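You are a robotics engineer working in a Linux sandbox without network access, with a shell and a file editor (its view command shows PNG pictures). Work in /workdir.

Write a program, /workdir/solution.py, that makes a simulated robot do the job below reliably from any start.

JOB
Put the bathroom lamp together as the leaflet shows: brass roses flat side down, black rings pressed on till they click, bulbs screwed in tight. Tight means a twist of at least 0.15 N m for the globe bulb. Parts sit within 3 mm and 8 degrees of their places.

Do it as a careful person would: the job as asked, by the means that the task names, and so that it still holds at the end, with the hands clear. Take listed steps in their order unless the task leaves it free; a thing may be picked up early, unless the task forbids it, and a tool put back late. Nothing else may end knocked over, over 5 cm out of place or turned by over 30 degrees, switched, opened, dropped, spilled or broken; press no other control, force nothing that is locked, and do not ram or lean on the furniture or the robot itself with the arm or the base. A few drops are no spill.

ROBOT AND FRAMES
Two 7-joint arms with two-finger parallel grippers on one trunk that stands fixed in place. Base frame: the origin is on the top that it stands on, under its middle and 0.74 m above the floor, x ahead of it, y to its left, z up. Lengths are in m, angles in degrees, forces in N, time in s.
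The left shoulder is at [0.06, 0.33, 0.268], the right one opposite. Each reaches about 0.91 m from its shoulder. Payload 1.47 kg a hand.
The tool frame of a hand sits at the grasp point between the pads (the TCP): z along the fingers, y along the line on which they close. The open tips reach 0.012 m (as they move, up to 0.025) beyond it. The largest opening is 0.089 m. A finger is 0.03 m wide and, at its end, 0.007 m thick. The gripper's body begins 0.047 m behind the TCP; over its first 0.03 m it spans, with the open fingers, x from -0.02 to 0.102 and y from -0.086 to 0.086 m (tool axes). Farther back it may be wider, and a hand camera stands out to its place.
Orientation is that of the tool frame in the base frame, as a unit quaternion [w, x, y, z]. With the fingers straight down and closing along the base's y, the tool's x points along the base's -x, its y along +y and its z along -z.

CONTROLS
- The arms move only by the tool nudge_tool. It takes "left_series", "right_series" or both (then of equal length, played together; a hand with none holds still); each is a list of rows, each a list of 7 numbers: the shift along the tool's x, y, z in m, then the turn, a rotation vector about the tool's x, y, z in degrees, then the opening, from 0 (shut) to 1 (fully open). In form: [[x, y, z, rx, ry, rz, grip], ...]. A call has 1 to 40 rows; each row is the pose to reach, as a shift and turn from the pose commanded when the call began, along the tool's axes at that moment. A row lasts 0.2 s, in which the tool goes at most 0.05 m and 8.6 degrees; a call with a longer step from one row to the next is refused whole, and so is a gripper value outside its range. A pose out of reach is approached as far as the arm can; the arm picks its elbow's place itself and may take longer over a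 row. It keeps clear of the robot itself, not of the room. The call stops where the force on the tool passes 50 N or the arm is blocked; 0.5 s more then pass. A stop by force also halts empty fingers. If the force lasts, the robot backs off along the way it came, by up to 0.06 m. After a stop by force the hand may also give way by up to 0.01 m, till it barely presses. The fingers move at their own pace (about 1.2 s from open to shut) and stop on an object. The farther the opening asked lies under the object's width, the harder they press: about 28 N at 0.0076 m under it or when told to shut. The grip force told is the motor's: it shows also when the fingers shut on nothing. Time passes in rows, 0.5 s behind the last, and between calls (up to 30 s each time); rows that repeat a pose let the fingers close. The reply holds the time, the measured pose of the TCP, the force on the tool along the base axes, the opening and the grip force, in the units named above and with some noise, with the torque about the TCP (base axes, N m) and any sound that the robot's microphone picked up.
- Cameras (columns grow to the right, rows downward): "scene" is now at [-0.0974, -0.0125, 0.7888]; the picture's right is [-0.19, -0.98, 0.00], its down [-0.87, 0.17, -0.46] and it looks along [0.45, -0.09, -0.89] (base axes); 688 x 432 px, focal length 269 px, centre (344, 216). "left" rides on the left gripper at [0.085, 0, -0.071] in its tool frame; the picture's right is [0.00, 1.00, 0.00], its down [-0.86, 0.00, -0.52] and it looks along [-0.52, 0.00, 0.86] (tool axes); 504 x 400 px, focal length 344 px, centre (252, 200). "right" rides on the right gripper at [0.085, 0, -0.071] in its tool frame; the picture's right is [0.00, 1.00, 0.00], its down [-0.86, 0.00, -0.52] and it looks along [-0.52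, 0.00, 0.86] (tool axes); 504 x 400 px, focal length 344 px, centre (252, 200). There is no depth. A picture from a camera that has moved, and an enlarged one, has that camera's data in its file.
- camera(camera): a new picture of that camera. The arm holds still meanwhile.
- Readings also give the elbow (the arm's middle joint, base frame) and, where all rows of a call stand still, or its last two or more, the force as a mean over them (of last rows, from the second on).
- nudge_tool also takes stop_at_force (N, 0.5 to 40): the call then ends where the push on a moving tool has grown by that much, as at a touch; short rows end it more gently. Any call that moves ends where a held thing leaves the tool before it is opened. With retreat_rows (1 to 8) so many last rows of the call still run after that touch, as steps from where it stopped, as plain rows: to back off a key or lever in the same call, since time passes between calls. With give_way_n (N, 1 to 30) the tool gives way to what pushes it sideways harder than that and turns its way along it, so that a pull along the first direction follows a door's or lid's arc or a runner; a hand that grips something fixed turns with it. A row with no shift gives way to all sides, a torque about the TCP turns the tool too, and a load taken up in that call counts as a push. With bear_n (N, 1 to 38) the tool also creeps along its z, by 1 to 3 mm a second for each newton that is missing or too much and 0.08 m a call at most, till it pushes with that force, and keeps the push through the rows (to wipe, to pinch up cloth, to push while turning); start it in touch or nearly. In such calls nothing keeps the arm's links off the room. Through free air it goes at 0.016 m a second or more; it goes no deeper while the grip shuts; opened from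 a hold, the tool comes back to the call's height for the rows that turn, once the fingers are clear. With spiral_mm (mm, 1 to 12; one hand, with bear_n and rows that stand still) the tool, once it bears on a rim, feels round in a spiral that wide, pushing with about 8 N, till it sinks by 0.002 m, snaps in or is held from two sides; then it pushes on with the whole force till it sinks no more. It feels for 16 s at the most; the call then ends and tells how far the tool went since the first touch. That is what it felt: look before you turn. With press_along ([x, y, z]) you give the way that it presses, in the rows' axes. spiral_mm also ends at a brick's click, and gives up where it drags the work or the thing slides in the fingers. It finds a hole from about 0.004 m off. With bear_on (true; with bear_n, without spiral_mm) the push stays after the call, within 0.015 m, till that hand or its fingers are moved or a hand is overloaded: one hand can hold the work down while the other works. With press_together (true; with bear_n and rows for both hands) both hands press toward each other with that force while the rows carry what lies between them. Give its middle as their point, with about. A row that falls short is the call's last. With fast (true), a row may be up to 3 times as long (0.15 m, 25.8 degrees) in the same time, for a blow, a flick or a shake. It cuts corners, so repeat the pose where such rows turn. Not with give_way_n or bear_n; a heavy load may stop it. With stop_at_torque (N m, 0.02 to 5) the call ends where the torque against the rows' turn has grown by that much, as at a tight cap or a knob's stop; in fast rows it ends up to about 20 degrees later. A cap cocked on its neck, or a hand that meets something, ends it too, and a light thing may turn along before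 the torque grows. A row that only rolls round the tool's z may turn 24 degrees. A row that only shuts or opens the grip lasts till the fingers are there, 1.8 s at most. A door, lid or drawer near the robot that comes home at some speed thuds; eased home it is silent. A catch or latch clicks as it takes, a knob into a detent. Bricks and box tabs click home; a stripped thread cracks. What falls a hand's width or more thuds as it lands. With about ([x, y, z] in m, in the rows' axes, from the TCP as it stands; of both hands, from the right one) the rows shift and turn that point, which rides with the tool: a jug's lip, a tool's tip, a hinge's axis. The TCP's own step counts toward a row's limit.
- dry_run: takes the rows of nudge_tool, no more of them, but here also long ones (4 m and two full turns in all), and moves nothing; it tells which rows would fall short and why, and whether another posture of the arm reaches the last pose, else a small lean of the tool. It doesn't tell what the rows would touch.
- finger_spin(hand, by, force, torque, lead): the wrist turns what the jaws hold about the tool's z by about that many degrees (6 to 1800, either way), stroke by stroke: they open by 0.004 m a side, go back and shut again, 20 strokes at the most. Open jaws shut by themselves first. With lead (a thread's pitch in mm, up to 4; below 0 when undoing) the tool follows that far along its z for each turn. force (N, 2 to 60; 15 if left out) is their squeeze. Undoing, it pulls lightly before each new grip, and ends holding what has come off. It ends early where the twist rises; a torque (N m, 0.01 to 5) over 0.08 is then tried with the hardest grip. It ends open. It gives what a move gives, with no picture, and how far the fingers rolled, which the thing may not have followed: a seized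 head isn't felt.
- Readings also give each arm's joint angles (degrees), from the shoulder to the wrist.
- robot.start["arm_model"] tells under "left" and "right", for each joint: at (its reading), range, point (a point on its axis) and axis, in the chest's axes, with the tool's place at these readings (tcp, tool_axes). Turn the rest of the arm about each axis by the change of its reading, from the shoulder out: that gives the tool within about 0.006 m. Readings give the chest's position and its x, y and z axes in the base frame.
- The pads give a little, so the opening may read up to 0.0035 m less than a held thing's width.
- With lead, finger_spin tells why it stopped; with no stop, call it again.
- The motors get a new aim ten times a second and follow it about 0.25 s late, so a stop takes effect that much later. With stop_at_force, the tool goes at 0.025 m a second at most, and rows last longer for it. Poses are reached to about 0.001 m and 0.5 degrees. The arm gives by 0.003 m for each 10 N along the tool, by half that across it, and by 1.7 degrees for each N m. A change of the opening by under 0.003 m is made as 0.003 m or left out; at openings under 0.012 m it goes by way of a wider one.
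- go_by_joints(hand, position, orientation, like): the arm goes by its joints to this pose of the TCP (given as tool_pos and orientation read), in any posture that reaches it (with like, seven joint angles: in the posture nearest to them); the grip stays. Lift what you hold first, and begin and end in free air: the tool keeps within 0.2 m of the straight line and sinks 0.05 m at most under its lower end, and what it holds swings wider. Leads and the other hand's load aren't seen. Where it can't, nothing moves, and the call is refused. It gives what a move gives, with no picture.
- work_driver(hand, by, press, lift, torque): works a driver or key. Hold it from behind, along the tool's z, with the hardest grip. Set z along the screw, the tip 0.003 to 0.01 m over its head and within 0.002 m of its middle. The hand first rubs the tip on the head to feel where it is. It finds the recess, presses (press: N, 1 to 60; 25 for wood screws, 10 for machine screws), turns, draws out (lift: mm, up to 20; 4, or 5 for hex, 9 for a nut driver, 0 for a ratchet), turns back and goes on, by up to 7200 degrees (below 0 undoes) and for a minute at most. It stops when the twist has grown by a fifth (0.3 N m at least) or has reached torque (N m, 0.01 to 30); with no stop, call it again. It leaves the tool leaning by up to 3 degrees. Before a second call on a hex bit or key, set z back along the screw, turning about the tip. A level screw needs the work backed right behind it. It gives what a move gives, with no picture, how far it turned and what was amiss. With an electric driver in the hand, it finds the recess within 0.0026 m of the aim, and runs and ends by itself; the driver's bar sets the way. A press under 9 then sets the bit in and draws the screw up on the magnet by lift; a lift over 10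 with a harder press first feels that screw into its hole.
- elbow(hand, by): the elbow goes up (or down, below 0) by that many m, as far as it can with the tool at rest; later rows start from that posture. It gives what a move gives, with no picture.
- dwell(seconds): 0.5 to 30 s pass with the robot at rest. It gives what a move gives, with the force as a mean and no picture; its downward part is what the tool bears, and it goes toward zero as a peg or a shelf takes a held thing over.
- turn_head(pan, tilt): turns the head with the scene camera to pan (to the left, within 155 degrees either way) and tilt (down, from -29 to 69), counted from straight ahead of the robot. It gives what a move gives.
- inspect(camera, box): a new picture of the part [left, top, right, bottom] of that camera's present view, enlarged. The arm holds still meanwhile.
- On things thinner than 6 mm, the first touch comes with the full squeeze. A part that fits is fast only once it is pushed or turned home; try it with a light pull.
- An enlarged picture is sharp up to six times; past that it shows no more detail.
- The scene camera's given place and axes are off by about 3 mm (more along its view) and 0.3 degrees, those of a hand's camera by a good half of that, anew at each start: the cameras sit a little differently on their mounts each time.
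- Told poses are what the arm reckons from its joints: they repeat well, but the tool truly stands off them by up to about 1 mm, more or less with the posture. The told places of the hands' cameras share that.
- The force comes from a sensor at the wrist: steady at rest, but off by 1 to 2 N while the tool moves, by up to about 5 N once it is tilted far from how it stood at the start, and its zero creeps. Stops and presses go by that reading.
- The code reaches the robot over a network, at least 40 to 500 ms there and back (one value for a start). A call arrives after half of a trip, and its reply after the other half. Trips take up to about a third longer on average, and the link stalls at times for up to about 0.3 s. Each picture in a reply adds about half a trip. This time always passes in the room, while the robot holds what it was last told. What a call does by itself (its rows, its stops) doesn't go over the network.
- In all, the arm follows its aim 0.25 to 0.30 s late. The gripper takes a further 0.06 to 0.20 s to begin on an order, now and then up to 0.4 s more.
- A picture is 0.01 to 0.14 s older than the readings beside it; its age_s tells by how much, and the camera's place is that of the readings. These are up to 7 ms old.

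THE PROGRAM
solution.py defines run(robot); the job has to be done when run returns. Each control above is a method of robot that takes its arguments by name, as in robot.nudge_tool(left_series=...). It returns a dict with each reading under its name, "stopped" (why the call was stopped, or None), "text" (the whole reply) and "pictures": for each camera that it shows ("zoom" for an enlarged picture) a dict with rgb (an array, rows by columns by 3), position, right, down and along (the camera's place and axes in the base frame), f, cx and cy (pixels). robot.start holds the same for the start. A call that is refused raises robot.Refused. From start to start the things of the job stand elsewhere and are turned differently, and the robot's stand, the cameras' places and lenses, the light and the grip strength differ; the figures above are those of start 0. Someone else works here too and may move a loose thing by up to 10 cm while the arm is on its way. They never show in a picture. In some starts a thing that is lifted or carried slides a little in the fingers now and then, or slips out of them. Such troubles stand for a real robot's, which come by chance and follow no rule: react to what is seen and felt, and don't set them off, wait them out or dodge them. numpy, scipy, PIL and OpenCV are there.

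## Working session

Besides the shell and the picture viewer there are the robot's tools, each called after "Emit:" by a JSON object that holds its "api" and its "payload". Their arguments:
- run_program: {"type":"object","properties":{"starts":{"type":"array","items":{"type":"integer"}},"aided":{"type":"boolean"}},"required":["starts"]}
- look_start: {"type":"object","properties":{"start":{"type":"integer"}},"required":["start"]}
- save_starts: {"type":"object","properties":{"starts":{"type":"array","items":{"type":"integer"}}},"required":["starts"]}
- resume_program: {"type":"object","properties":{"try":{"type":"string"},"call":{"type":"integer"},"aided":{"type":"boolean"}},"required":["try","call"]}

Start 0 reads:
clock: 0.0
left_tool_pos: [0.3784, 0.1015, 0.3495]
left_orientation: [0.001, 0.0, 1.0, 0.0]
left_ft_force: [0.0, 0.0, 0.0]
left_torque: [0.0, 0.0, 0.0]
left_width: 0.0888
left_grip_force: 0.1
left_joint angles: [43.2, -16.9, -6.3, 114.2, -1.9, 82.4, -142.6]
left_elbow: [0.038, 0.3581, 0.564]
right_tool_pos: [0.5441, -0.3085, 0.2493]
right_orientation: [0.0, 0.0, 1.0, 0.0]
right_ft_force: [0.0, 0.0, 0.0]
right_torque: [0.0, 0.0, 0.0]
right_width: 0.0888
right_grip_force: 0.0
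right_joint angles: [103.7, -31.4, -86.7, 109.3, -32.5, 75.3, -153.2]
right_elbow: [0.1472, -0.4631, 0.52]
chest position: [-0.0001, -0.0002, 0.2678]
chest axes: [[1.0, 0.0004, 0.0], [-0.0004, 1.0, 0.0], [0.0, 0.0, 1.0]]
head pan, tilt: [-11.2, 62.4]
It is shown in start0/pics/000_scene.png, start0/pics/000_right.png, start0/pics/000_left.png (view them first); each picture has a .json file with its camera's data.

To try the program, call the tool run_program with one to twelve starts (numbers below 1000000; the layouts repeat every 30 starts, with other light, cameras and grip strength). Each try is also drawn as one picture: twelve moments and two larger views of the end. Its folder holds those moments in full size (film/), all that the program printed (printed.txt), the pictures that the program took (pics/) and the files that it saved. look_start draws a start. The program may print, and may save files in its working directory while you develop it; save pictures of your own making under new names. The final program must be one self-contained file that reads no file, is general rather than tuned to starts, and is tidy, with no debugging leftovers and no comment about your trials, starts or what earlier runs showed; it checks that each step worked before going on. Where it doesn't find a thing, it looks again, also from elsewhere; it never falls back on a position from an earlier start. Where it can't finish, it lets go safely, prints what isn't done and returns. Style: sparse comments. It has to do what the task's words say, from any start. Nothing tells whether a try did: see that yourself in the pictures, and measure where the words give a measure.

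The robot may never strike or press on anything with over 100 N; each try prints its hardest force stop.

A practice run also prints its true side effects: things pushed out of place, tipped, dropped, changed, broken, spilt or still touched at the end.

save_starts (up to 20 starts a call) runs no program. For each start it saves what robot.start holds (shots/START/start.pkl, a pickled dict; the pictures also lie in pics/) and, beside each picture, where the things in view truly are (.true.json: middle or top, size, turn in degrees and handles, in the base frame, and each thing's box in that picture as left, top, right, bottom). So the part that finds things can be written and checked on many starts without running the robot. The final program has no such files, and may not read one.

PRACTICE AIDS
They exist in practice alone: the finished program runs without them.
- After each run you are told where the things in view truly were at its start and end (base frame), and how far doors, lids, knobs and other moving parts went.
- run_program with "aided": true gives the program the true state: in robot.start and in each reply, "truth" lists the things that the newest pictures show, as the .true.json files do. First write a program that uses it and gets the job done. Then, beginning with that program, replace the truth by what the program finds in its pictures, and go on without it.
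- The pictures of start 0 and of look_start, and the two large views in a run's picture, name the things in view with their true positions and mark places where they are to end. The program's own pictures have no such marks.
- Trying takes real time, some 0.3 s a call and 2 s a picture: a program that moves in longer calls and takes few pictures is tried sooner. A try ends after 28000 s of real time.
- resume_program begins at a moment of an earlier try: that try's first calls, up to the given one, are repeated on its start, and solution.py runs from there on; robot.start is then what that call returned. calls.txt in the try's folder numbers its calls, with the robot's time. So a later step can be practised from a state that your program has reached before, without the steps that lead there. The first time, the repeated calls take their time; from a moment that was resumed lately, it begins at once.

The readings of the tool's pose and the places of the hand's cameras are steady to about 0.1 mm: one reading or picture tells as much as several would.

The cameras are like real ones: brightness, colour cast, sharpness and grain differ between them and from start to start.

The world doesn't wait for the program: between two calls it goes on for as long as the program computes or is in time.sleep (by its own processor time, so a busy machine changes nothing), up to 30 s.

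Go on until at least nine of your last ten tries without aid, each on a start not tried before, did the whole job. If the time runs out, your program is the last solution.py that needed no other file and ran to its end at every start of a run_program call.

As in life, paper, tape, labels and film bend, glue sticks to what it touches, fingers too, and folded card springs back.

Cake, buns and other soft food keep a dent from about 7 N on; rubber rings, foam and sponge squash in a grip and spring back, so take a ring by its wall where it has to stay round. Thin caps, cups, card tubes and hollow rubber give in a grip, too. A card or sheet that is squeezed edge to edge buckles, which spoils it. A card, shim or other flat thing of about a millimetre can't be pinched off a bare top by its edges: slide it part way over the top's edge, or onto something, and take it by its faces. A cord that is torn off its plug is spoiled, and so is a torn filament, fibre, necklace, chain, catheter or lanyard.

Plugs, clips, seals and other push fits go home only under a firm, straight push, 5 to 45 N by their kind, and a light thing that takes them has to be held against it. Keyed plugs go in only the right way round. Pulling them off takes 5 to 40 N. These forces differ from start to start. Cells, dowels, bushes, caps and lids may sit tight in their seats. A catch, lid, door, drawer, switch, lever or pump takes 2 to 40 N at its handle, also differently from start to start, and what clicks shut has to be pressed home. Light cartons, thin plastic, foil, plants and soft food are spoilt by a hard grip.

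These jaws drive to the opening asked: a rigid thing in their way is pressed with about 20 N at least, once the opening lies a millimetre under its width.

```bash
cd /workdir; ls -laR . | head -50; cat start0/pics/*.json; nproc; free -g; python3 -c "import cv2, scipy, numpy; print(cv2.__version__, scipy.__version__, numpy.__version__)"
```

```text
.:
total 16
drwxr-xr-x  4 agent agent 4096 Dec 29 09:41 .
drwxr-xr-x 22 root  root  4096 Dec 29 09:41 ..
drwxr-xr-x  2 agent agent 4096 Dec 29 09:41 pics
drwxr-xr-x  3 agent agent 4096 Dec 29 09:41 start0

./pics:
total 8
drwxr-xr-x 2 agent agent 4096 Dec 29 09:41 .
drwxr-xr-x 4 agent agent 4096 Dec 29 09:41 ..

./start0:
total 12
drwxr-xr-x 3 agent agent 4096 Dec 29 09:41 .
drwxr-xr-x 4 agent agent 4096 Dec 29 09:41 ..
drwxr-xr-x 2 agent agent 4096 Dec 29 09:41 pics

./start0/pics:
total 1020
drwxr-xr-x 2 agent agent   4096 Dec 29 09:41 .
drwxr-xr-x 3 agent agent   4096 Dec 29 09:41 ..
-rw-r--r-- 1 agent agent    195 Jan  1  1970 000_left.json
-rw-r--r-- 1 agent agent 289701 Jan  1  1970 000_left.png
-rw-r--r-- 1 agent agent    194 Jan  1  1970 000_right.json
-rw-r--r-- 1 agent agent 257296 Jan  1  1970 000_right.png
-rw-r--r-- 1 agent agent    198 Jan  1  1970 000_scene.json
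-rw-r--r-- 1 agent agent 474845 Jan  1  1970 000_scene.png
{"position": [0.2929, 0.1024, 0.4196], "right": [-0.0012, 1.0, -0.0033], "down": [0.855, 0.0027, 0.5187], "along": [0.5187, -0.0022, -0.855], "f": 344.0, "cx": 252.0, "cy": 200.0, "age_s": 0.029}{"position": [0.4583, -0.3089, 0.32], "right": [-0.0022, 1.0, -0.002], "down": [0.8556, 0.003, 0.5177], "along": [0.5177, -0.0006, -0.8556], "f": 344.0, "cx": 252.0, "cy": 200.0, "age_s": 0.019}{"position": [-0.0974, -0.0125, 0.7888], "right": [-0.1945, -0.9809, 0.0], "down": [-0.8695, 0.1724, -0.4628], "along": [0.454, -0.09, -0.8865], "f": 269.0, "cx": 344.0, "cy": 216.0, "age_s": 0.025}2
               total        used        free      shared  buff/cache   available
Mem:               3           0           3           0           0           3
Swap:              0           0           0
4.12.0 1.16.1 2.3.5
```

View /workdir/start0/pics/000_scene.png

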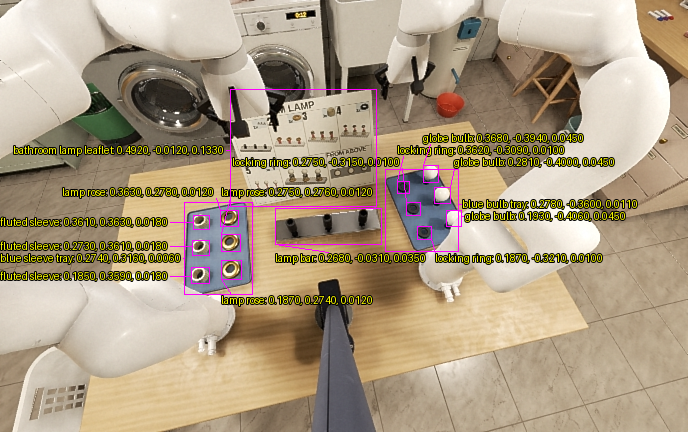

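View /workdir/start0/pics/000_right.png

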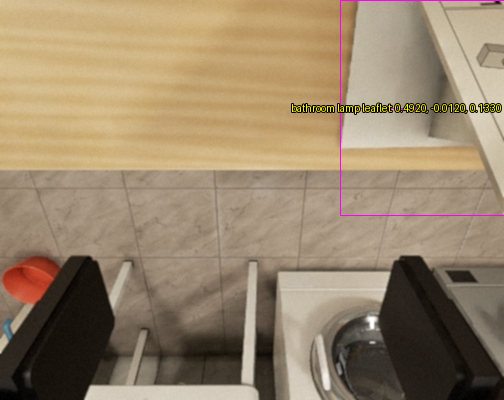

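View /workdir/start0/pics/000_left.png

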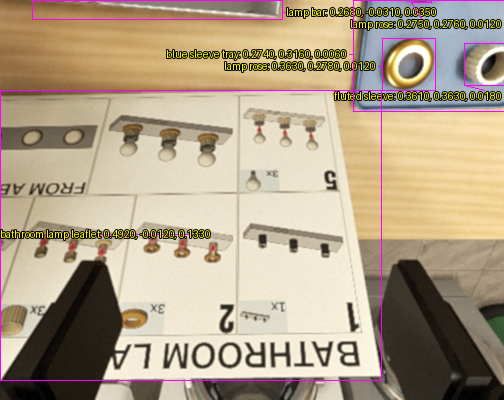

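Emit:
{"api": "save_starts", "payload": {"starts": [0,1,2,3,4,5,6,7,8,9,10,11,12,13,14,15,16,17,18,19]}}

```text
shots/0: start.pkl, pics/000_scene.true.json, pics/000_right.true.json, pics/000_left.true.json
shots/1: start.pkl, pics/000_scene.true.json, pics/000_right.true.json, pics/000_left.true.json
shots/2: start.pkl, pics/000_scene.true.json, pics/000_right.true.json, pics/000_left.true.json
shots/3: start.pkl, pics/000_scene.true.json, pics/000_right.true.json, pics/000_left.true.json
shots/4: start.pkl, pics/000_scene.true.json, pics/000_right.true.json, pics/000_left.true.json
shots/5: start.pkl, pics/000_scene.true.json, pics/000_right.true.json, pics/000_left.true.json
shots/6: start.pkl, pics/000_scene.true.json, pics/000_right.true.json, pics/000_left.true.json
shots/7: start.pkl, pics/000_scene.true.json, pics/000_right.true.json, pics/000_left.true.json
shots/8: start.pkl, pics/000_scene.true.json, pics/000_right.true.json, pics/000_left.true.json
shots/9: start.pkl, pics/000_scene.true.json, pics/000_right.true.json, pics/000_left.true.json
shots/10: start.pkl, pics/000_scene.true.json, pics/000_right.true.json, pics/000_left.true.json
shots/11: start.pkl, pics/000_scene.true.json, pics/000_right.true.json, pics/000_left.true.json
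shots/12: start.pkl, pics/000_scene.true.json, pics/000_right.true.json, pics/000_left.true.json
shots/13: start.pkl, pics/000_scene.true.json, pics/000_right.true.json, pics/000_left.true.json
shots/14: start.pkl, pics/000_scene.true.json, pics/000_right.true.json, pics/000_left.true.json
shots/15: start.pkl, pics/000_scene.true.json, pics/000_right.true.json, pics/000_left.true.json
shots/16: start.pkl, pics/000_scene.true.json, pics/000_right.true.json, pics/000_left.true.json
shots/17: start.pkl, pics/000_scene.true.json, pics/000_right.true.json, pics/000_left.true.json
shots/18: start.pkl, pics/000_scene.true.json, pics/000_right.true.json, pics/000_left.true.json
shots/19: start.pkl, pics/000_scene.true.json, pics/000_right.true.json, pics/000_left.true.json
```

Emit:
{"api": "look_start", "payload": {"start": 1}}

```text
clock: 0.0
left_tool_pos: [0.4257, 0.184, 0.2948]
left_orientation: [0.0, -0.001, 1.0, 0.0]
left_ft_force: [0.0, 0.0, 0.0]
left_torque: [0.0, 0.0, 0.0]
left_width: 0.0888
left_grip_force: 0.0
left_joint angles: [39.0, -17.1, -15.0, 122.8, -4.5, 73.8, -154.0]
left_elbow: [0.0389, 0.3638, 0.5631]
right_tool_pos: [0.3745, -0.114, 0.3582]
right_orientation: [0.0, 0.0, 1.0, -0.001]
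right_ft_force: [0.0, 0.0, 0.0]
right_torque: [0.0, 0.0, 0.0]
right_width: 0.0888
right_grip_force: 0.1
right_joint angles: [49.0, -18.9, -11.8, 114.2, -3.9, 84.4, -141.8]
right_elbow: [0.0382, -0.372, 0.562]
chest position: [-0.0001, -0.0, 0.2681]
chest axes: [[1.0, 0.0, 0.0], [0.0, 1.0, 0.0], [0.0, 0.0, 1.0]]
pictures: runs/002_start1/pics/000_scene.png, runs/002_start1/pics/000_right.png, runs/002_start1/pics/000_left.png
```

```bash
cd /workdir; cat shots/0/pics/000_scene.true.json; echo; ls shots/0 shots/0/pics; python3 -c "
import pickle
s=pickle.load(open('shots/0/start.pkl','rb'))
for k,v in s.items():
    if k=='pictures':
        for c,p in v.items(): print(c,{a:(b.shape if a=='rgb' else b) for a,b in p.items()})
    else: print(k,':',v)
"
```

```text
{"time_s": 0.0, "things": [{"name": "lamp bar", "centre": [0.268, -0.031, 0.035], "size": [0.33, 0.076, 0.07], "yaw": 86.0, "tilt": 0, "foot_top_z": [0.0, 0.07], "box": [275, 208, 381, 244]}, {"name": "lamp rose", "centre": [0.187, 0.274, 0.012], "size": [0.052, 0.052, 0.013], "yaw": -89.0, "tilt": 0, "foot_top_z": [0.005, 0.018], "box": [221, 260, 241, 279]}, {"name": "fluted sleeve", "centre": [0.185, 0.359, 0.018], "size": [0.038, 0.038, 0.026], "yaw": -89.0, "tilt": 0, "foot_top_z": [0.005, 0.031], "box": [191, 267, 209, 283]}, {"name": "lamp rose", "centre": [0.275, 0.276, 0.012], "size": [0.052, 0.052, 0.013], "yaw": -89.0, "tilt": 0, "foot_top_z": [0.005, 0.018], "box": [221, 234, 240, 251]}, {"name": "fluted sleeve", "centre": [0.273, 0.361, 0.018], "size": [0.038, 0.038, 0.026], "yaw": -89.0, "tilt": 0, "foot_top_z": [0.005, 0.031], "box": [192, 240, 209, 255]}, {"name": "lamp rose", "centre": [0.363, 0.278, 0.012], "size": [0.052, 0.052, 0.013], "yaw": -89.0, "tilt": 0, "foot_top_z": [0.005, 0.018], "box":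 [220, 210, 238, 226]}, {"name": "fluted sleeve", "centre": [0.361, 0.363, 0.018], "size": [0.038, 0.038, 0.026], "yaw": -89.0, "tilt": 0, "foot_top_z": [0.005, 0.031], "box": [193, 215, 209, 229]}, {"name": "locking ring", "centre": [0.187, -0.321, 0.01], "size": [0.04, 0.04, 0.01], "yaw": -86.0, "tilt": 0, "foot_top_z": [0.005, 0.016], "box": [417, 226, 431, 239]}, {"name": "globe bulb", "centre": [0.193, -0.406, 0.045], "size": [0.045, 0.045, 0.08], "yaw": -86.0, "tilt": 0, "foot_top_z": [0.005, 0.085], "box": [446, 210, 461, 226]}, {"name": "locking ring", "centre": [0.275, -0.315, 0.01], "size": [0.04, 0.04, 0.01], "yaw": -86.0, "tilt": 0, "foot_top_z": [0.005, 0.016], "box": [406, 202, 420, 215]}, {"name": "globe bulb", "centre": [0.281, -0.4, 0.045], "size": [0.045, 0.045, 0.08], "yaw": -86.0, "tilt": 0, "foot_top_z": [0.005, 0.085], "box": [434, 187, 450, 203]}, {"name": "locking ring", "centre": [0.362, -0.309, 0.01], "size": [0.04, 0.04, 0.01], "yaw": -86.0, "tilt": 0, "foot_top_z": [0.005, 0.016], "box": [397, 181, 409, 193]}, {"name": "globe bulb", "centre": [0.368, -0.394, 0.045], "size": [0.045, 0.045, 0.08], "yaw": -86.0, "tilt": 0, "foot_top_z": [0.005, 0.085], "box": [423, 165, 438, 182]}, {"name": "bathroom lamp leaflet", "centre": [0.492, -0.012, 0.133], "size": [0.42, 0.193, 0.265], "yaw": -89.0, "tilt": 0, "foot_top_z": [0.0, 0.265], "box": [230, 89, 376, 206]}, {"name": "blue bulb tray", "centre": [0.278, -0.36, 0.011], "size": [0.19, 0.28, 0.021], "yaw": -86.0, "tilt": 0, "foot_top_z": [0.0, 0.021], "box": [385, 169, 458, 251]}, {"name": "blue sleeve tray", "centre": [0.274, 0.316, 0.006], "size": [0.19, 0.28, 0.011], "yaw": -89.0, "tilt": 0, "foot_top_z": [0.0, 0.011], "box": [184, 202, 252, 294]}]}
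shots/0:
pics
start.pkl

shots/0/pics:
000_left.json
000_left.png
000_left.true.json
000_right.json
000_right.png
000_right.true.json
000_scene.json
000_scene.png
000_scene.true.json
stopped : None
text : clock: 0.0
left_tool_pos: [0.3784, 0.1015, 0.3495]
left_orientation: [0.001, 0.0, 1.0, 0.0]
left_ft_force: [0.0, 0.0, 0.0]
left_torque: [0.0, 0.0, 0.0]
left_width: 0.0888
left_grip_force: 0.1
left_joint angles: [43.2, -16.9, -6.3, 114.2, -1.9, 82.4, -142.6]
left_elbow: [0.038, 0.3581, 0.564]
right_tool_pos: [0.5441, -0.3085, 0.2493]
right_orientation: [0.0, 0.0, 1.0, 0.0]
right_ft_force: [0.0, 0.0, 0.0]
right_torque: [0.0, 0.0, 0.0]
right_width: 0.0888
right_grip_force: 0.0
right_joint angles: [103.7, -31.4, -86.7, 109.3, -32.5, 75.3, -153.2]
right_elbow: [0.1472, -0.4631, 0.52]
chest position: [-0.0001, -0.0002, 0.2678]
chest axes: [[1.0, 0.0004, 0.0], [-0.0004, 1.0, 0.0], [0.0, 0.0, 1.0]]
head pan, tilt: [-11.2, 62.4]
clock : 0.0
left_tool_pos : [0.3784, 0.1015, 0.3495]
left_orientation : [0.001, 0.0, 1.0, 0.0]
left_ft_force : [0.0, 0.0, 0.0]
left_torque : [0.0, 0.0, 0.0]
left_width : 0.0888
left_grip_force : 0.1
left_joint angles : [43.2, -16.9, -6.3, 114.2, -1.9, 82.4, -142.6]
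left_elbow : [0.038, 0.3581, 0.564]
right_tool_pos : [0.5441, -0.3085, 0.2493]
right_orientation : [0.0, 0.0, 1.0, 0.0]
right_ft_force : [0.0, 0.0, 0.0]
right_torque : [0.0, 0.0, 0.0]
right_width : 0.0888
right_grip_force : 0.0
right_joint angles : [103.7, -31.4, -86.7, 109.3, -32.5, 75.3, -153.2]
right_elbow : [0.1472, -0.4631, 0.52]
chest position : [-0.0001, -0.0002, 0.2678]
chest axes : [[1.0, 0.0004, 0.0], [-0.0004, 1.0, 0.0], [0.0, 0.0, 1.0]]
head pan, tilt : [-11.2, 62.4]
scene {'position': array([-0.0974, -0.0125,  0.7888]), 'right': array([-0.1945, -0.9809,  0.    ]), 'down': array([-0.8695,  0.1724, -0.4628]), 'along': array([ 0.454 , -0.09  , -0.8865]), 'f': 269.0, 'cx': 344.0, 'cy': 216.0, 'age_s': 0.025, 'rgb': (432, 688, 3)}
right {'position': array([ 0.4583, -0.3089,  0.32  ]), 'right': array([-0.0022,  1.    , -0.002 ]), 'down': array([0.8556, 0.003 , 0.5177]), 'along': array([ 5.177e-01, -6.000e-04, -8.556e-01]), 'f': 344.0, 'cx': 252.0, 'cy': 200.0, 'age_s': 0.019, 'rgb': (400, 504, 3)}
left {'position': array([0.2929, 0.1024, 0.4196]), 'right': array([-0.0012,  1.    , -0.0033]), 'down': array([0.855 , 0.0027, 0.5187]), 'along': array([ 0.5187, -0.0022, -0.855 ]), 'f': 344.0, 'cx': 252.0, 'cy': 200.0, 'age_s': 0.029, 'rgb': (400, 504, 3)}
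arm_model : {'left': {'at': [43.19, -16.86, -6.28, 114.22, -1.86, 82.43, -142.61], 'range': [[-175.0, 175.0], [-116.0, 118.0], [-175.0, 175.0], [-3.0, 181.0], [-175.0, 175.0], [-95.0, 178.0], [-175.0, 175.0]], 'point': [[0.06, 0.33, 0.0], [0.06, 0.33, 0.0], [-0.002, 0.3882, 0.2804], [0.0384, 0.3582, 0.2956], [0.3176, 0.1477, 0.328], [0.3176, 0.1477, 0.328], [0.3782, 0.1015, 0.2311]], 'axis': [[0.0, 0.0, -1.0], [0.6844, 0.7291, 0.0], [0.2115, -0.1985, -0.957], [0.604, 0.7964, -0.0317], [-0.7876, 0.6024, 0.1296], [0.6076, 0.7942, 0.0005], [-0.002, 0.0009, 1.0]], 'slides': [False, False, False, False, False, False, False], 'tcp': [0.3784, 0.1013, 0.0813], 'tool_axes': [[-1.0, 0.0005, -0.002], [0.0005, 1.0, -0.0009], [0.002, -0.0009, -1.0]]}, 'right': {'at': [103.74, -31.37, -86.66, 109.31, -32.5, 75.25, -153.18], 'range': [[-175.0, 175.0], [-116.0, 118.0], [-175.0, 175.0], [-3.0, 181.0], [-175.0, 175.0], [-95.0, 178.0], [-175.0, 175.0]], 'point': [[0.06, -0.33, 0.0], [0.06, -0.33, 0.0], [0.0962, -0.4782, 0.2502], [0.1465, -0.4632, 0.2518], [0.4757, -0.3433, 0.2281], [0.4757, -0.3433, 0.2281], [0.5436, -0.309, 0.1312]], 'axis': [[0.0, 0.0, 1.0], [-0.9714, -0.2376, 0.0], [0.1237, -0.5057, 0.8538], [-0.2591, 0.8141, 0.5197], [0.8631, 0.4366, -0.2537], [-0.4514, 0.8923, -0.0001], [0.0009, 0.0004, -1.0]], 'slides': [False, False, False, False, False, False, False], 'tcp': [0.5438, -0.3089, -0.0186], 'tool_axes': [[-1.0, -0.0003, -0.0009], [-0.0003, 1.0, 0.0004], [0.0009, 0.0004, -1.0]]}}
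```

View /workdir/runs/002_start1/pics/000_scene.png

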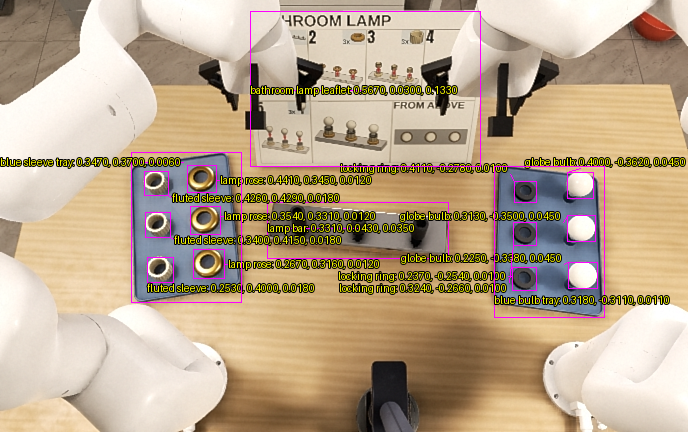

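Emit:
{"api": "save_starts", "payload": {"starts": [20,21,22,23,24,25,26,27,28,29,30,31,32,33,34,35,36,37,38,39]}}

```text
shots/20: start.pkl, pics/000_scene.true.json, pics/000_right.true.json, pics/000_left.true.json
shots/21: start.pkl, pics/000_scene.true.json, pics/000_right.true.json, pics/000_left.true.json
shots/22: start.pkl, pics/000_scene.true.json, pics/000_right.true.json, pics/000_left.true.json
shots/23: start.pkl, pics/000_scene.true.json, pics/000_right.true.json, pics/000_left.true.json
shots/24: start.pkl, pics/000_scene.true.json, pics/000_right.true.json, pics/000_left.true.json
shots/25: start.pkl, pics/000_scene.true.json, pics/000_right.true.json, pics/000_left.true.json
shots/26: start.pkl, pics/000_scene.true.json, pics/000_right.true.json, pics/000_left.true.json
shots/27: start.pkl, pics/000_scene.true.json, pics/000_right.true.json, pics/000_left.true.json
shots/28: start.pkl, pics/000_scene.true.json, pics/000_right.true.json, pics/000_left.true.json
shots/29: start.pkl, pics/000_scene.true.json, pics/000_right.true.json, pics/000_left.true.json
shots/30: start.pkl, pics/000_scene.true.json, pics/000_right.true.json, pics/000_left.true.json
shots/31: start.pkl, pics/000_scene.true.json, pics/000_right.true.json, pics/000_left.true.json
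shots/32: start.pkl, pics/000_scene.true.json, pics/000_right.true.json, pics/000_left.true.json
shots/33: start.pkl, pics/000_scene.true.json, pics/000_right.true.json, pics/000_left.true.json
shots/34: start.pkl, pics/000_scene.true.json, pics/000_right.true.json, pics/000_left.true.json
shots/35: start.pkl, pics/000_scene.true.json, pics/000_right.true.json, pics/000_left.true.json
shots/36: start.pkl, pics/000_scene.true.json, pics/000_right.true.json, pics/000_left.true.json
shots/37: start.pkl, pics/000_scene.true.json, pics/000_right.true.json, pics/000_left.true.json
shots/38: start.pkl, pics/000_scene.true.json, pics/000_right.true.json, pics/000_left.true.json
shots/39: start.pkl, pics/000_scene.true.json, pics/000_right.true.json, pics/000_left.true.json
```

```bash
cd /workdir; mkdir -p dev; cat > dev/survey.py <<'E'
import pickle, json, numpy as np, cv2
ims=[]
for i in range(40):
    s=pickle.load(open(f'shots/{i}/start.pkl','rb'))
    t=json.load(open(f'shots/{i}/pics/000_scene.true.json'))['things']
    p=s['pictures']['scene']
    d={}
    for x in t: d.setdefault(x['name'],[]).append(x)
    print(i, 'cam',p['position'],p['f'],p['rgb'].shape, s['text'].split('\n')[-1], 'L',s['left_tool_pos'],'R',s['right_tool_pos'], s['pictures']['left']['f'], s['pictures']['left']['rgb'].shape)
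    for n in d:
        x=d[n][0]
        if n in('lamp rose','fluted sleeve','locking ring','globe bulb'):
            print('    ',n,len(d[n]),x['size'],[y['centre'][:2] for y in d[n]], x['foot_top_z'])
        else: print('    ',n,x['centre'],x['size'],x['yaw'])
    ims.append(cv2.resize(p['rgb'],(688,432)))
for k in range(0,36,6):
    m=np.vstack([np.hstack(ims[k+2*r:k+2*r+2]) for r in range(3)])
    cv2.imwrite(f'dev/m{k}.png',m[...,::-1])
E
python3 dev/survey.py > dev/survey.txt; head -60 dev/survey.txt; grep cam dev/survey.txt;  grep "lamp bar" dev/survey.txt; grep leaflet dev/survey.txt
```

```text
0 cam [-0.0974 -0.0125  0.7888] 269.0 (432, 688, 3) head pan, tilt: [-11.2, 62.4] L [0.3784, 0.1015, 0.3495] R [0.5441, -0.3085, 0.2493] 344.0 (400, 504, 3)
     lamp bar [0.268, -0.031, 0.035] [0.33, 0.076, 0.07] 86.0
     lamp rose 3 [0.052, 0.052, 0.013] [[0.187, 0.274], [0.275, 0.276], [0.363, 0.278]] [0.005, 0.018]
     fluted sleeve 3 [0.038, 0.038, 0.026] [[0.185, 0.359], [0.273, 0.361], [0.361, 0.363]] [0.005, 0.031]
     locking ring 3 [0.04, 0.04, 0.01] [[0.187, -0.321], [0.275, -0.315], [0.362, -0.309]] [0.005, 0.016]
     globe bulb 3 [0.045, 0.045, 0.08] [[0.193, -0.406], [0.281, -0.4], [0.368, -0.394]] [0.005, 0.085]
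     bathroom lamp leaflet [0.492, -0.012, 0.133] [0.42, 0.193, 0.265] -89.0
     blue bulb tray [0.278, -0.36, 0.011] [0.19, 0.28, 0.021] -86.0
     blue sleeve tray [0.274, 0.316, 0.006] [0.19, 0.28, 0.011] -89.0
1 cam [-0.0941  0.0685  1.0295] 593.5 (432, 688, 3) chest axes: [[1.0, 0.0, 0.0], [0.0, 1.0, 0.0], [0.0, 0.0, 1.0]] L [0.4257, 0.184, 0.2948] R [0.3745, -0.114, 0.3582] 344.0 (400, 504, 3)
     lamp bar [0.331, 0.043, 0.035] [0.33, 0.076, 0.07] 84.0
     lamp rose 3 [0.052, 0.052, 0.013] [[0.267, 0.316], [0.354, 0.331], [0.441, 0.345]] [0.005, 0.018]
     fluted sleeve 3 [0.038, 0.038, 0.026] [[0.253, 0.4], [0.34, 0.415], [0.426, 0.429]] [0.005, 0.031]
     locking ring 3 [0.04, 0.04, 0.01] [[0.237, -0.254], [0.324, -0.266], [0.411, -0.278]] [0.005, 0.016]
     globe bulb 3 [0.045, 0.045, 0.08] [[0.225, -0.338], [0.313, -0.35], [0.4, -0.362]] [0.005, 0.085]
     bathroom lamp leaflet [0.567, 0.03, 0.133] [0.42, 0.193, 0.265] -90.0
     blue sleeve tray [0.347, 0.37, 0.006] [0.19, 0.28, 0.011] -80.0
     blue bulb tray [0.318, -0.311, 0.011] [0.19, 0.28, 0.021] -98.0
2 cam [0.0117 0.1586 1.0508] 593.5 (432, 688, 3) chest axes: [[1.0, 0.0, 0.0], [0.0, 1.0, 0.0], [0.0, 0.0, 1.0]] L [0.3495, 0.3037, 0.3544] R [0.4612, -0.0365, 0.3515] 344.0 (400, 504, 3)
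     lamp bar [0.326, 0.092, 0.035] [0.33, 0.076, 0.07] -81.0
     lamp rose 3 [0.052, 0.052, 0.013] [[0.263, 0.387], [0.351, 0.381], [0.438, 0.375]] [0.005, 0.018]
     fluted sleeve 3 [0.038, 0.038, 0.026] [[0.269, 0.472], [0.357, 0.466], [0.444, 0.46]] [0.005, 0.031]
     locking ring 3 [0.04, 0.04, 0.01] [[0.237, -0.215], [0.325, -0.211], [0.413, -0.208]] [0.005, 0.016]
     globe bulb 3 [0.045, 0.045, 0.08] [[0.241, -0.3], [0.329, -0.296], [0.417, -0.293]] [0.005, 0.085]
     bathroom lamp leaflet [0.552, 0.078, 0.133] [0.42, 0.193, 0.265] -88.0
     blue sleeve tray [0.353, 0.421, 0.006] [0.19, 0.28, 0.011] -94.0
     blue bulb tray [0.327, -0.256, 0.011] [0.19, 0.28, 0.021] -88.0
3 cam [-0.0393 -0.3304  1.0027] 461.0 (432, 688, 3) chest axes: [[1.0, 0.0004, 0.0], [-0.0004, 1.0, 0.0], [0.0, 0.0, 1.0]] L [0.462, 0.0285, 0.3115] R [0.3527, -0.2998, 0.3425] 344.0 (400, 504, 3)
     lamp bar [0.283, -0.133, 0.035] [0.33, 0.076, 0.07] 65.0
     lamp rose 3 [0.052, 0.052, 0.013] [[0.192, 0.165], [0.279, 0.174], [0.367, 0.182]] [0.005, 0.018]
     fluted sleeve 3 [0.038, 0.038, 0.026] [[0.183, 0.25], [0.271, 0.258], [0.359, 0.267]] [0.005, 0.031]
     locking ring 3 [0.04, 0.04, 0.01] [[0.188, -0.401], [0.276, -0.397], [0.364, -0.393]] [0.005, 0.016]
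     globe bulb 3 [0.045, 0.045, 0.08] [[0.192, -0.485], [0.28, -0.482], [0.367, -0.478]] [0.005, 0.085]
     bathroom lamp leaflet [0.517, -0.12, 0.133] [0.42, 0.193, 0.265] -90.0
     blue bulb tray [0.278, -0.442, 0.011] [0.19, 0.28, 0.021] -88.0
     blue sleeve tray [0.275, 0.214, 0.006] [0.19, 0.28, 0.011] -84.0
4 cam [-0.096  -0.0115  0.7898] 306.1 (432, 688, 3) head pan, tilt: [-10.2, 61.5] L [0.3893, 0.037, 0.323] R [0.3888, -0.2513, 0.294] 344.0 (400, 504, 3)
     lamp bar [0.292, -0.083, 0.035] [0.33, 0.076, 0.07] -111.0
     lamp rose 3 [0.052, 0.052, 0.013] [[0.199, 0.21], [0.287, 0.214], [0.375, 0.217]] [0.005, 0.018]
     fluted sleeve 3 [0.038, 0.038, 0.026] [[0.196, 0.295], [0.283, 0.298], [0.371, 0.302]] [0.005, 0.031]
     locking ring 3 [0.04, 0.04, 0.01] [[0.219, -0.366], [0.307, -0.368], [0.395, -0.37]] [0.005, 0.016]
     globe bulb 3 [0.045, 0.045, 0.08] [[0.217, -0.451], [0.305, -0.453], [0.393, -0.455]] [0.005, 0.085]
     bathroom lamp leaflet [0.506, -0.072, 0.133] [0.42, 0.193, 0.265] -90.0
     blue bulb tray [0.306, -0.413, 0.011] [0.19, 0.28, 0.021] -91.0
     blue sleeve tray [0.285, 0.253, 0.006] [0.19, 0.28, 0.011] -88.0
5 cam [-0.0987 -0.001   0.7865] 317.3 (432, 688, 3) head pan, tilt: [-0.9, 64.5] L [0.3686, 0.132, 0.3125] R [0.4354, -0.1564, 0.2784] 344.0 (400, 504, 3)
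     lamp bar [0.259, 0.006, 0.035] [0.33, 0.076, 0.07] 46.0
     lamp rose 3 [0.052, 0.052, 0.013] [[0.215, 0.271], [0.302, 0.282], [0.389, 0.293]] [0.005, 0.018]
     fluted sleeve 3 [0.038, 0.038, 0.026] [[0.204, 0.355], [0.291, 0.366], [0.379, 0.377]] [0.005, 0.031]
     locking ring 3 [0.04, 0.04, 0.01] [[0.192, -0.314], [0.28, -0.315], [0.368, -0.315]] [0.005, 0.016]
     globe bulb 3 [0.045, 0.045, 0.08] [[0.191, -0.399], [0.279, -0.4], [0.367, -0.4]] [0.005, 0.085]
     bathroom lamp leaflet [0.517, -0.02, 0.133] [0.42, 0.193, 0.265] -90.0
     blue sleeve tray [0.297, 0.321, 0.006] [0.19, 0.28, 0.011] -83.0
     blue bulb tray [0.28, -0.36, 0.011] [0.19, 0.28, 0.021] -91.0
6 cam [-0.1565  0.1665  0.9819] 591.6 (432, 688, 3) chest axes: [[1.0, 0.0, 0.0], [0.0, 1.0, 0.0], [0.0, 0.0, 1.0]] L [0.4621, 0.0215, 0.2668] R [0.1299, -0.7242, 0.254] 344.0 (400, 504, 3)
     lamp bar [0.31, -0.091, 0.035] [0.33, 0.076, 0.07] -98.0
     lamp rose 3 [0.052, 0.052, 0.013] [[0.182, 0.15], [0.27, 0.15], [0.358, 0.15]] [0.005, 0.018]
     fluted sleeve 3 [0.038, 0.038, 0.026] [[0.182, 0.235], [0.27, 0.235], [0.358, 0.235]] [0.005, 0.031]
     locking ring 3 [0.04, 0.04, 0.01] [[0.214, -0.418], [0.302, -0.412], [0.389, -0.407]] [0.005, 0.016]
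     globe bulb 3 [0.045, 0.045, 0.08] [[0.219, -0.502], [0.307, -0.497], [0.395, -0.491]] [0.005, 0.085]
0 cam [-0.0974 -0.0125  0.7888] 269.0 (432, 688, 3) head pan, tilt: [-11.2, 62.4] L [0.3784, 0.1015, 0.3495] R [0.5441, -0.3085, 0.2493] 344.0 (400, 504, 3)
1 cam [-0.0941  0.0685  1.0295] 593.5 (432, 688, 3) chest axes: [[1.0, 0.0, 0.0], [0.0, 1.0, 0.0], [0.0, 0.0, 1.0]] L [0.4257, 0.184, 0.2948] R [0.3745, -0.114, 0.3582] 344.0 (400, 504, 3)
2 cam [0.0117 0.1586 1.0508] 593.5 (432, 688, 3) chest axes: [[1.0, 0.0, 0.0], [0.0, 1.0, 0.0], [0.0, 0.0, 1.0]] L [0.3495, 0.3037, 0.3544] R [0.4612, -0.0365, 0.3515] 344.0 (400, 504, 3)
3 cam [-0.0393 -0.3304  1.0027] 461.0 (432, 688, 3) chest axes: [[1.0, 0.0004, 0.0], [-0.0004, 1.0, 0.0], [0.0, 0.0, 1.0]] L [0.462, 0.0285, 0.3115] R [0.3527, -0.2998, 0.3425] 344.0 (400, 504, 3)
4 cam [-0.096  -0.0115  0.7898] 306.1 (432, 688, 3) head pan, tilt: [-10.2, 61.5] L [0.3893, 0.037, 0.323] R [0.3888, -0.2513, 0.294] 344.0 (400, 504, 3)
5 cam [-0.0987 -0.001   0.7865] 317.3 (432, 688, 3) head pan, tilt: [-0.9, 64.5] L [0.3686, 0.132, 0.3125] R [0.4354, -0.1564, 0.2784] 344.0 (400, 504, 3)
6 cam [-0.1565  0.1665  0.9819] 591.6 (432, 688, 3) chest axes: [[1.0, 0.0, 0.0], [0.0, 1.0, 0.0], [0.0, 0.0, 1.0]] L [0.4621, 0.0215, 0.2668] R [0.1299, -0.7242, 0.254] 344.0 (400, 504, 3)
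7 cam [ 0.0659 -0.0041  1.119 ] 572.4 (432, 688, 3) chest axes: [[1.0, 0.0004, 0.0], [-0.0004, 1.0, 0.0], [0.0, 0.0, 1.0]] L [0.2886, 0.6585, 0.2625] R [0.3807, -0.0926, 0.3119] 344.0 (400, 504, 3)
8 cam [ 0.1198 -0.7813  0.6218] 593.5 (432, 688, 3) chest axes: [[1.0, 0.0004, 0.0], [-0.0004, 1.0, 0.0], [0.0, 0.0, 1.0]] L [0.4206, 0.1937, 0.2753] R [0.4319, -0.1669, 0.2516] 344.0 (400, 504, 3)
9 cam [0.008  0.2758 1.0296] 470.9 (432, 688, 3) chest axes: [[1.0, 0.0, 0.0], [0.0, 1.0, 0.0], [0.0, 0.0, 1.0]] L [0.4878, 0.2914, 0.2589] R [0.3772, -0.106, 0.3369] 344.0 (400, 504, 3)
10 cam [0.1069 0.7391 0.6581] 524.6 (432, 688, 3) chest axes: [[1.0, 0.0004, 0.0], [-0.0004, 1.0, 0.0], [0.0, 0.0, 1.0]] L [0.4179, 0.1987, 0.2793] R [0.4108, -0.2132, 0.2923] 344.0 (400, 504, 3)
11 cam [0.0984 0.0771 1.0561] 593.5 (432, 688, 3) chest axes: [[1.0, 0.0004, 0.0], [-0.0004, 1.0, 0.0], [0.0, 0.0, 1.0]] L [0.4459, 0.1236, 0.2735] R [0.4793, -0.3516, 0.2601] 344.0 (400, 504, 3)
12 cam [0.084  0.016  1.0515] 586.1 (432, 688, 3) chest axes: [[1.0, 0.0004, 0.0], [-0.0004, 1.0, 0.0], [0.0, 0.0, 1.0]] L [0.3248, 0.2192, 0.3578] R [0.4563, -0.0778, 0.2567] 344.0 (400, 504, 3)
13 cam [-0.2877 -0.6068  0.6248] 554.2 (432, 688, 3) chest axes: [[1.0, 0.0004, 0.0], [-0.0004, 1.0, 0.0], [0.0, 0.0, 1.0]] L [0.3783, 0.1019, 0.3363] R [0.4334, -0.2472, 0.2837] 344.0 (400, 504, 3)
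14 cam [-0.0226 -0.8263  0.3566] 593.5 (432, 688, 3) chest axes: [[1.0, 0.0004, 0.0], [-0.0004, 1.0, 0.0], [0.0, 0.0, 1.0]] L [0.3653, 0.1408, 0.3553] R [0.4357, -0.1555, 0.2812] 344.0 (400, 504, 3)
15 cam [-0.6179 -0.8137  1.3387] 593.5 (432, 688, 3) chest axes: [[1.0, 0.0004, 0.0], [-0.0004, 1.0, 0.0], [0.0, 0.0, 1.0]] L [0.3993, 0.2348, 0.2868] R [0.3758, -0.1074, 0.3343] 344.0 (400, 504, 3)
16 cam [ 0.0859 -0.143   1.0627] 573.4 (432, 688, 3) chest axes: [[1.0, 0.0004, 0.0], [-0.0004, 1.0, 0.0], [0.0, 0.0, 1.0]] L [0.3693, 0.1302, 0.3353] R [0.413, -0.2633, 0.2676] 344.0 (400, 504, 3)
17 cam [ 0.002  -0.0895  1.0338] 593.5 (432, 688, 3) chest axes: [[1.0, 0.0004, 0.0], [-0.0004, 1.0, 0.0], [0.0, 0.0, 1.0]] L [0.4368, 0.1533, 0.2645] R [0.4146, -0.2059, 0.2672] 344.0 (400, 504, 3)
18 cam [-0.0654 -0.0638  1.0094] 486.6 (432, 688, 3) chest axes: [[1.0, 0.0, 0.0], [0.0, 1.0, 0.0], [0.0, 0.0, 1.0]] L [0.3286, 0.2114, 0.3583] R [0.4606, -0.0457, 0.3399] 344.0 (400, 504, 3)
19 cam [0.0386 0.2219 1.042 ] 593.5 (432, 688, 3) chest axes: [[1.0, 0.0004, 0.0], [-0.0004, 1.0, 0.0], [0.0, 0.0, 1.0]] L [0.4057, 0.2229, 0.3021] R [0.3572, -0.1614, 0.3278] 344.0 (400, 504, 3)
20 cam [-0.0249  0.7655  0.6471] 498.2 (432, 688, 3) chest axes: [[1.0, 0.0, 0.0], [0.0, 1.0, 0.0], [0.0, 0.0, 1.0]] L [0.4115, 0.2117, 0.2689] R [0.3719, -0.123, 0.312] 344.0 (400, 504, 3)
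21 cam [0.0161 0.7518 0.6963] 492.0 (432, 688, 3) chest axes: [[1.0, 0.0004, 0.0], [-0.0004, 1.0, 0.0], [0.0, 0.0, 1.0]] L [0.4129, 0.2086, 0.2854] R [0.4249, -0.1817, 0.2852] 344.0 (400, 504, 3)
22 cam [-0.0456  0.0845  1.0701] 593.5 (432, 688, 3) chest axes: [[1.0, 0.0004, 0.0], [-0.0004, 1.0, 0.0], [0.0, 0.0, 1.0]] L [0.3605, 0.1533, 0.3294] R [0.4171, -0.2008, 0.2866] 344.0 (400, 504, 3)
23 cam [-0.0639 -0.1895  1.0163] 593.5 (432, 688, 3) chest axes: [[1.0, 0.0004, 0.0], [-0.0004, 1.0, 0.0], [0.0, 0.0, 1.0]] L [0.3776, 0.1032, 0.3104] R [0.4262, -0.1801, 0.2659] 344.0 (400, 504, 3)
24 cam [-0.0111  0.754   0.6799] 526.1 (432, 688, 3) chest axes: [[1.0, 0.0004, 0.0], [-0.0004, 1.0, 0.0], [0.0, 0.0, 1.0]] L [0.4009, 0.2303, 0.2775] R [0.4765, -0.1273, 0.2848] 344.0 (400, 504, 3)
25 cam [-0.0622  0.0676  1.0237] 593.5 (432, 688, 3) chest axes: [[1.0, 0.0004, 0.0], [-0.0004, 1.0, 0.0], [0.0, 0.0, 1.0]] L [0.4602, 0.047, 0.3404] R [0.4367, -0.2841, 0.2669] 344.0 (400, 504, 3)
26 cam [-0.1644 -0.4411  0.8959] 559.1 (432, 688, 3) chest axes: [[1.0, 0.0004, 0.0], [-0.0004, 1.0, 0.0], [0.0, 0.0, 1.0]] L [0.375, 0.1102, 0.3569] R [0.3929, -0.2447, 0.3301] 344.0 (400, 504, 3)
27 cam [-0.0102 -0.1529  1.053 ] 593.5 (432, 688, 3) chest axes: [[1.0, 0.0004, 0.0], [-0.0004, 1.0, 0.0], [0.0, 0.0, 1.0]] L [0.4624, 0.02, 0.2582] R [0.4348, -0.3278, 0.2596] 344.0 (400, 504, 3)
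28 cam [-0.0261 -0.1404  1.0247] 593.5 (432, 688, 3) chest axes: [[1.0, 0.0004, 0.0], [-0.0004, 1.0, 0.0], [0.0, 0.0, 1.0]] L [0.4336, 0.1618, 0.2515] R [0.4234, -0.187, 0.2624] 344.0 (400, 504, 3)
29 cam [-0.0976  0.0155  0.7892] 324.8 (432, 688, 3) head pan, tilt: [14.0, 62.1] L [0.144, 0.7217, 0.3086] R [0.385, -0.0685, 0.3033] 344.0 (400, 504, 3)
30 cam [-0.0986 -0.009   0.7872] 337.7 (432, 688, 3) head pan, tilt: [-8.3, 63.9] L [0.4504, 0.1077, 0.2767] R [0.3533, -0.1696, 0.3295] 344.0 (400, 504, 3)
31 cam [-0.0531 -0.055   1.0425] 551.2 (432, 688, 3) chest axes: [[1.0, 0.0004, 0.0], [-0.0004, 1.0, 0.0], [0.0, 0.0, 1.0]] L [0.4222, 0.1892, 0.2833] R [0.3712, -0.1267, 0.338] 344.0 (400, 504, 3)
32 cam [-0.0062  0.1774  1.0434] 592.2 (432, 688, 3) chest axes: [[1.0, 0.0, 0.0], [0.0, 1.0, 0.0], [0.0, 0.0, 1.0]] L [0.3976, 0.2368, 0.3207] R [0.3822, -0.0851, 0.3073] 344.0 (400, 504, 3)
33 cam [-1.0774 -1.4273  1.2354] 593.5 (432, 688, 3) chest axes: [[1.0, 0.0, 0.0], [0.0, 1.0, 0.0], [0.0, 0.0, 1.0]] L [0.4624, -0.006, 0.3018] R [0.3609, -0.3834, 0.3215] 344.0 (400, 504, 3)
34 cam [-0.0283  0.0711  1.1065] 422.7 (432, 688, 3) chest axes: [[1.0, 0.0, 0.0], [0.0, 1.0, 0.0], [0.0, 0.0, 1.0]] L [0.387, 0.0567, 0.2982] R [0.2801, -0.6649, 0.3258] 344.0 (400, 504, 3)
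35 cam [-0.028   0.0153  1.0694] 593.5 (432, 688, 3) chest axes: [[1.0, 0.0004, 0.0], [-0.0004, 1.0, 0.0], [0.0, 0.0, 1.0]] L [0.3681, 0.1332, 0.31] R [0.36, -0.1545, 0.3433] 344.0 (400, 504, 3)
36 cam [-0.1006 -0.0216  0.7882] 271.3 (432, 688, 3) head pan, tilt: [-20.0, 62.9] L [0.4627, 0.0162, 0.2489] R [0.1301, -0.7242, 0.3376] 344.0 (400, 504, 3)
37 cam [-0.0915  0.0051  0.7937] 287.3 (432, 688, 3) head pan, tilt: [4.2, 58.1] L [0.4262, 0.3223, 0.2784] R [0.4494, -0.111, 0.2561] 344.0 (400, 504, 3)
38 cam [ 0.0926 -0.7582  0.6482] 527.1 (432, 688, 3) chest axes: [[1.0, 0.0004, 0.0], [-0.0004, 1.0, 0.0], [0.0, 0.0, 1.0]] L [0.3725, 0.1214, 0.3061] R [0.3655, -0.1376, 0.3231] 344.0 (400, 504, 3)
39 cam [-0.0256  0.102   1.068 ] 593.5 (432, 688, 3) chest axes: [[1.0, 0.0004, 0.0], [-0.0004, 1.0, 0.0], [0.0, 0.0, 1.0]] L [0.4134, 0.2079, 0.2692] R [0.441, -0.1397, 0.2506] 344.0 (400, 504, 3)
     lamp bar [0.268, -0.031, 0.035] [0.33, 0.076, 0.07] 86.0
     lamp bar [0.331, 0.043, 0.035] [0.33, 0.076, 0.07] 84.0
     lamp bar [0.326, 0.092, 0.035] [0.33, 0.076, 0.07] -81.0
     lamp bar [0.283, -0.133, 0.035] [0.33, 0.076, 0.07] 65.0
     lamp bar [0.292, -0.083, 0.035] [0.33, 0.076, 0.07] -111.0
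     lamp bar [0.259, 0.006, 0.035] [0.33, 0.076, 0.07] 46.0
     lamp bar [0.31, -0.091, 0.035] [0.33, 0.076, 0.07] -98.0
     lamp bar [0.379, 0.093, 0.035] [0.33, 0.076, 0.07] 57.0
     lamp bar [0.348, -0.003, 0.035] [0.33, 0.076, 0.07] 33.0
     lamp bar [0.253, 0.053, 0.035] [0.33, 0.076, 0.07] -46.0
     lamp bar [0.343, 0.023, 0.035] [0.33, 0.076, 0.07] -146.0
     lamp bar [0.377, -0.093, 0.035] [0.33, 0.076, 0.07] -106.0
     lamp bar [0.349, 0.116, 0.035] [0.33, 0.076, 0.07] 144.0
     lamp bar [0.29, -0.01, 0.035] [0.33, 0.076, 0.07] -74.0
     lamp bar [0.325, -0.015, 0.035] [0.33, 0.076, 0.07] -79.0
     lamp bar [0.256, 0.034, 0.035] [0.33, 0.076, 0.07] -87.0
     lamp bar [0.422, -0.043, 0.035] [0.33, 0.076, 0.07] -83.0
     lamp bar [0.39, -0.04, 0.035] [0.33, 0.076, 0.07] -81.0
     lamp bar [0.248, 0.07, 0.035] [0.33, 0.076, 0.07] -55.0
     lamp bar [0.296, 0.028, 0.035] [0.33, 0.076, 0.07] -43.0
     lamp bar [0.367, 0.011, 0.035] [0.33, 0.076, 0.07] -92.0
     lamp bar [0.282, 0.008, 0.035] [0.33, 0.076, 0.07] -92.0
     lamp bar [0.243, 0.0, 0.035] [0.33, 0.076, 0.07] -143.0
     lamp bar [0.248, -0.044, 0.035] [0.33, 0.076, 0.07] 85.0
     lamp bar [0.301, 0.04, 0.035] [0.33, 0.076, 0.07] 126.0
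     lamp bar [0.281, -0.061, 0.035] [0.33, 0.076, 0.07] -107.0
     lamp bar [0.315, -0.015, 0.035] [0.33, 0.076, 0.07] -76.0
     lamp bar [0.341, -0.091, 0.035] [0.33, 0.076, 0.07] -90.0
     lamp bar [0.355, -0.047, 0.035] [0.33, 0.076, 0.07] -64.0
     lamp bar [0.243, 0.138, 0.035] [0.33, 0.076, 0.07] -152.0
     lamp bar [0.268, -0.031, 0.035] [0.33, 0.076, 0.07] 86.0
     lamp bar [0.331, 0.043, 0.035] [0.33, 0.076, 0.07] 84.0
     lamp bar [0.326, 0.092, 0.035] [0.33, 0.076, 0.07] -81.0
     lamp bar [0.283, -0.133, 0.035] [0.33, 0.076, 0.07] 65.0
     lamp bar [0.292, -0.083, 0.035] [0.33, 0.076, 0.07] -111.0
     lamp bar [0.259, 0.006, 0.035] [0.33, 0.076, 0.07] 46.0
     lamp bar [0.311, -0.091, 0.035] [0.33, 0.076, 0.07] -98.0
     lamp bar [0.379, 0.093, 0.035] [0.33, 0.076, 0.07] 57.0
     lamp bar [0.348, -0.003, 0.035] [0.33, 0.076, 0.07] 33.0
     lamp bar [0.253, 0.053, 0.035] [0.33, 0.076, 0.07] -46.0
     bathroom lamp leaflet [0.492, -0.012, 0.133] [0.42, 0.193, 0.265] -89.0
     bathroom lamp leaflet [0.567, 0.03, 0.133] [0.42, 0.193, 0.265] -90.0
     bathroom lamp leaflet [0.552, 0.078, 0.133] [0.42, 0.193, 0.265] -88.0
     bathroom lamp leaflet [0.517, -0.12, 0.133] [0.42, 0.193, 0.265] -90.0
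     bathroom lamp leaflet [0.506, -0.072, 0.133] [0.42, 0.193, 0.265] -90.0
     bathroom lamp leaflet [0.517, -0.02, 0.133] [0.42, 0.193, 0.265] -90.0
     bathroom lamp leaflet [0.517, -0.12, 0.133] [0.42, 0.193, 0.265] -90.0
     bathroom lamp leaflet [0.617, 0.08, 0.133] [0.42, 0.193, 0.265] -90.0
     bathroom lamp leaflet [0.617, -0.02, 0.133] [0.42, 0.193, 0.265] -90.0
     bathroom lamp leaflet [0.513, 0.028, 0.133] [0.42, 0.193, 0.265] -91.0
     bathroom lamp leaflet [0.619, -0.014, 0.133] [0.42, 0.193, 0.265] -90.0
     bathroom lamp leaflet [0.617, -0.07, 0.133] [0.42, 0.193, 0.265] -90.0
     bathroom lamp leaflet [0.617, 0.08, 0.133] [0.42, 0.193, 0.265] -90.0
     bathroom lamp leaflet [0.517, -0.02, 0.133] [0.42, 0.193, 0.265] -90.0
     bathroom lamp leaflet [0.567, -0.02, 0.133] [0.42, 0.193, 0.265] -90.0
     bathroom lamp leaflet [0.517, 0.03, 0.133] [0.42, 0.193, 0.265] -90.0
     bathroom lamp leaflet [0.617, -0.07, 0.133] [0.42, 0.193, 0.265] -90.0
     bathroom lamp leaflet [0.61, -0.02, 0.133] [0.42, 0.193, 0.265] -92.0
     bathroom lamp leaflet [0.517, 0.08, 0.133] [0.42, 0.193, 0.265] -90.0
     bathroom lamp leaflet [0.567, -0.02, 0.133] [0.42, 0.193, 0.265] -90.0
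     bathroom lamp leaflet [0.567, 0.03, 0.133] [0.42, 0.193, 0.265] -90.0
     bathroom lamp leaflet [0.517, 0.03, 0.133] [0.42, 0.193, 0.265] -90.0
     bathroom lamp leaflet [0.517, -0.02, 0.133] [0.42, 0.193, 0.265] -90.0
     bathroom lamp leaflet [0.517, -0.02, 0.133] [0.42, 0.193, 0.265] -90.0
     bathroom lamp leaflet [0.567, 0.03, 0.133] [0.42, 0.193, 0.265] -90.0
     bathroom lamp leaflet [0.498, -0.067, 0.133] [0.42, 0.193, 0.265] -87.0
     bathroom lamp leaflet [0.517, -0.02, 0.133] [0.42, 0.193, 0.265] -90.0
     bathroom lamp leaflet [0.567, -0.12, 0.133] [0.42, 0.193, 0.265] -90.0
     bathroom lamp leaflet [0.617, -0.02, 0.133] [0.42, 0.193, 0.265] -90.0
     bathroom lamp leaflet [0.517, 0.08, 0.133] [0.42, 0.193, 0.265] -90.0
     bathroom lamp leaflet [0.492, -0.012, 0.133] [0.42, 0.193, 0.265] -89.0
     bathroom lamp leaflet [0.567, 0.03, 0.133] [0.42, 0.193, 0.265] -90.0
     bathroom lamp leaflet [0.552, 0.078, 0.133] [0.42, 0.193, 0.265] -88.0
     bathroom lamp leaflet [0.517, -0.12, 0.133] [0.42, 0.193, 0.265] -90.0
     bathroom lamp leaflet [0.506, -0.072, 0.133] [0.42, 0.193, 0.265] -90.0
     bathroom lamp leaflet [0.517, -0.02, 0.133] [0.42, 0.193, 0.265] -90.0
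     bathroom lamp leaflet [0.517, -0.12, 0.133] [0.42, 0.193, 0.265] -90.0
     bathroom lamp leaflet [0.617, 0.08, 0.133] [0.42, 0.193, 0.265] -90.0
     bathroom lamp leaflet [0.617, -0.02, 0.133] [0.42, 0.193, 0.265] -90.0
     bathroom lamp leaflet [0.513, 0.028, 0.133] [0.42, 0.193, 0.265] -91.0
```

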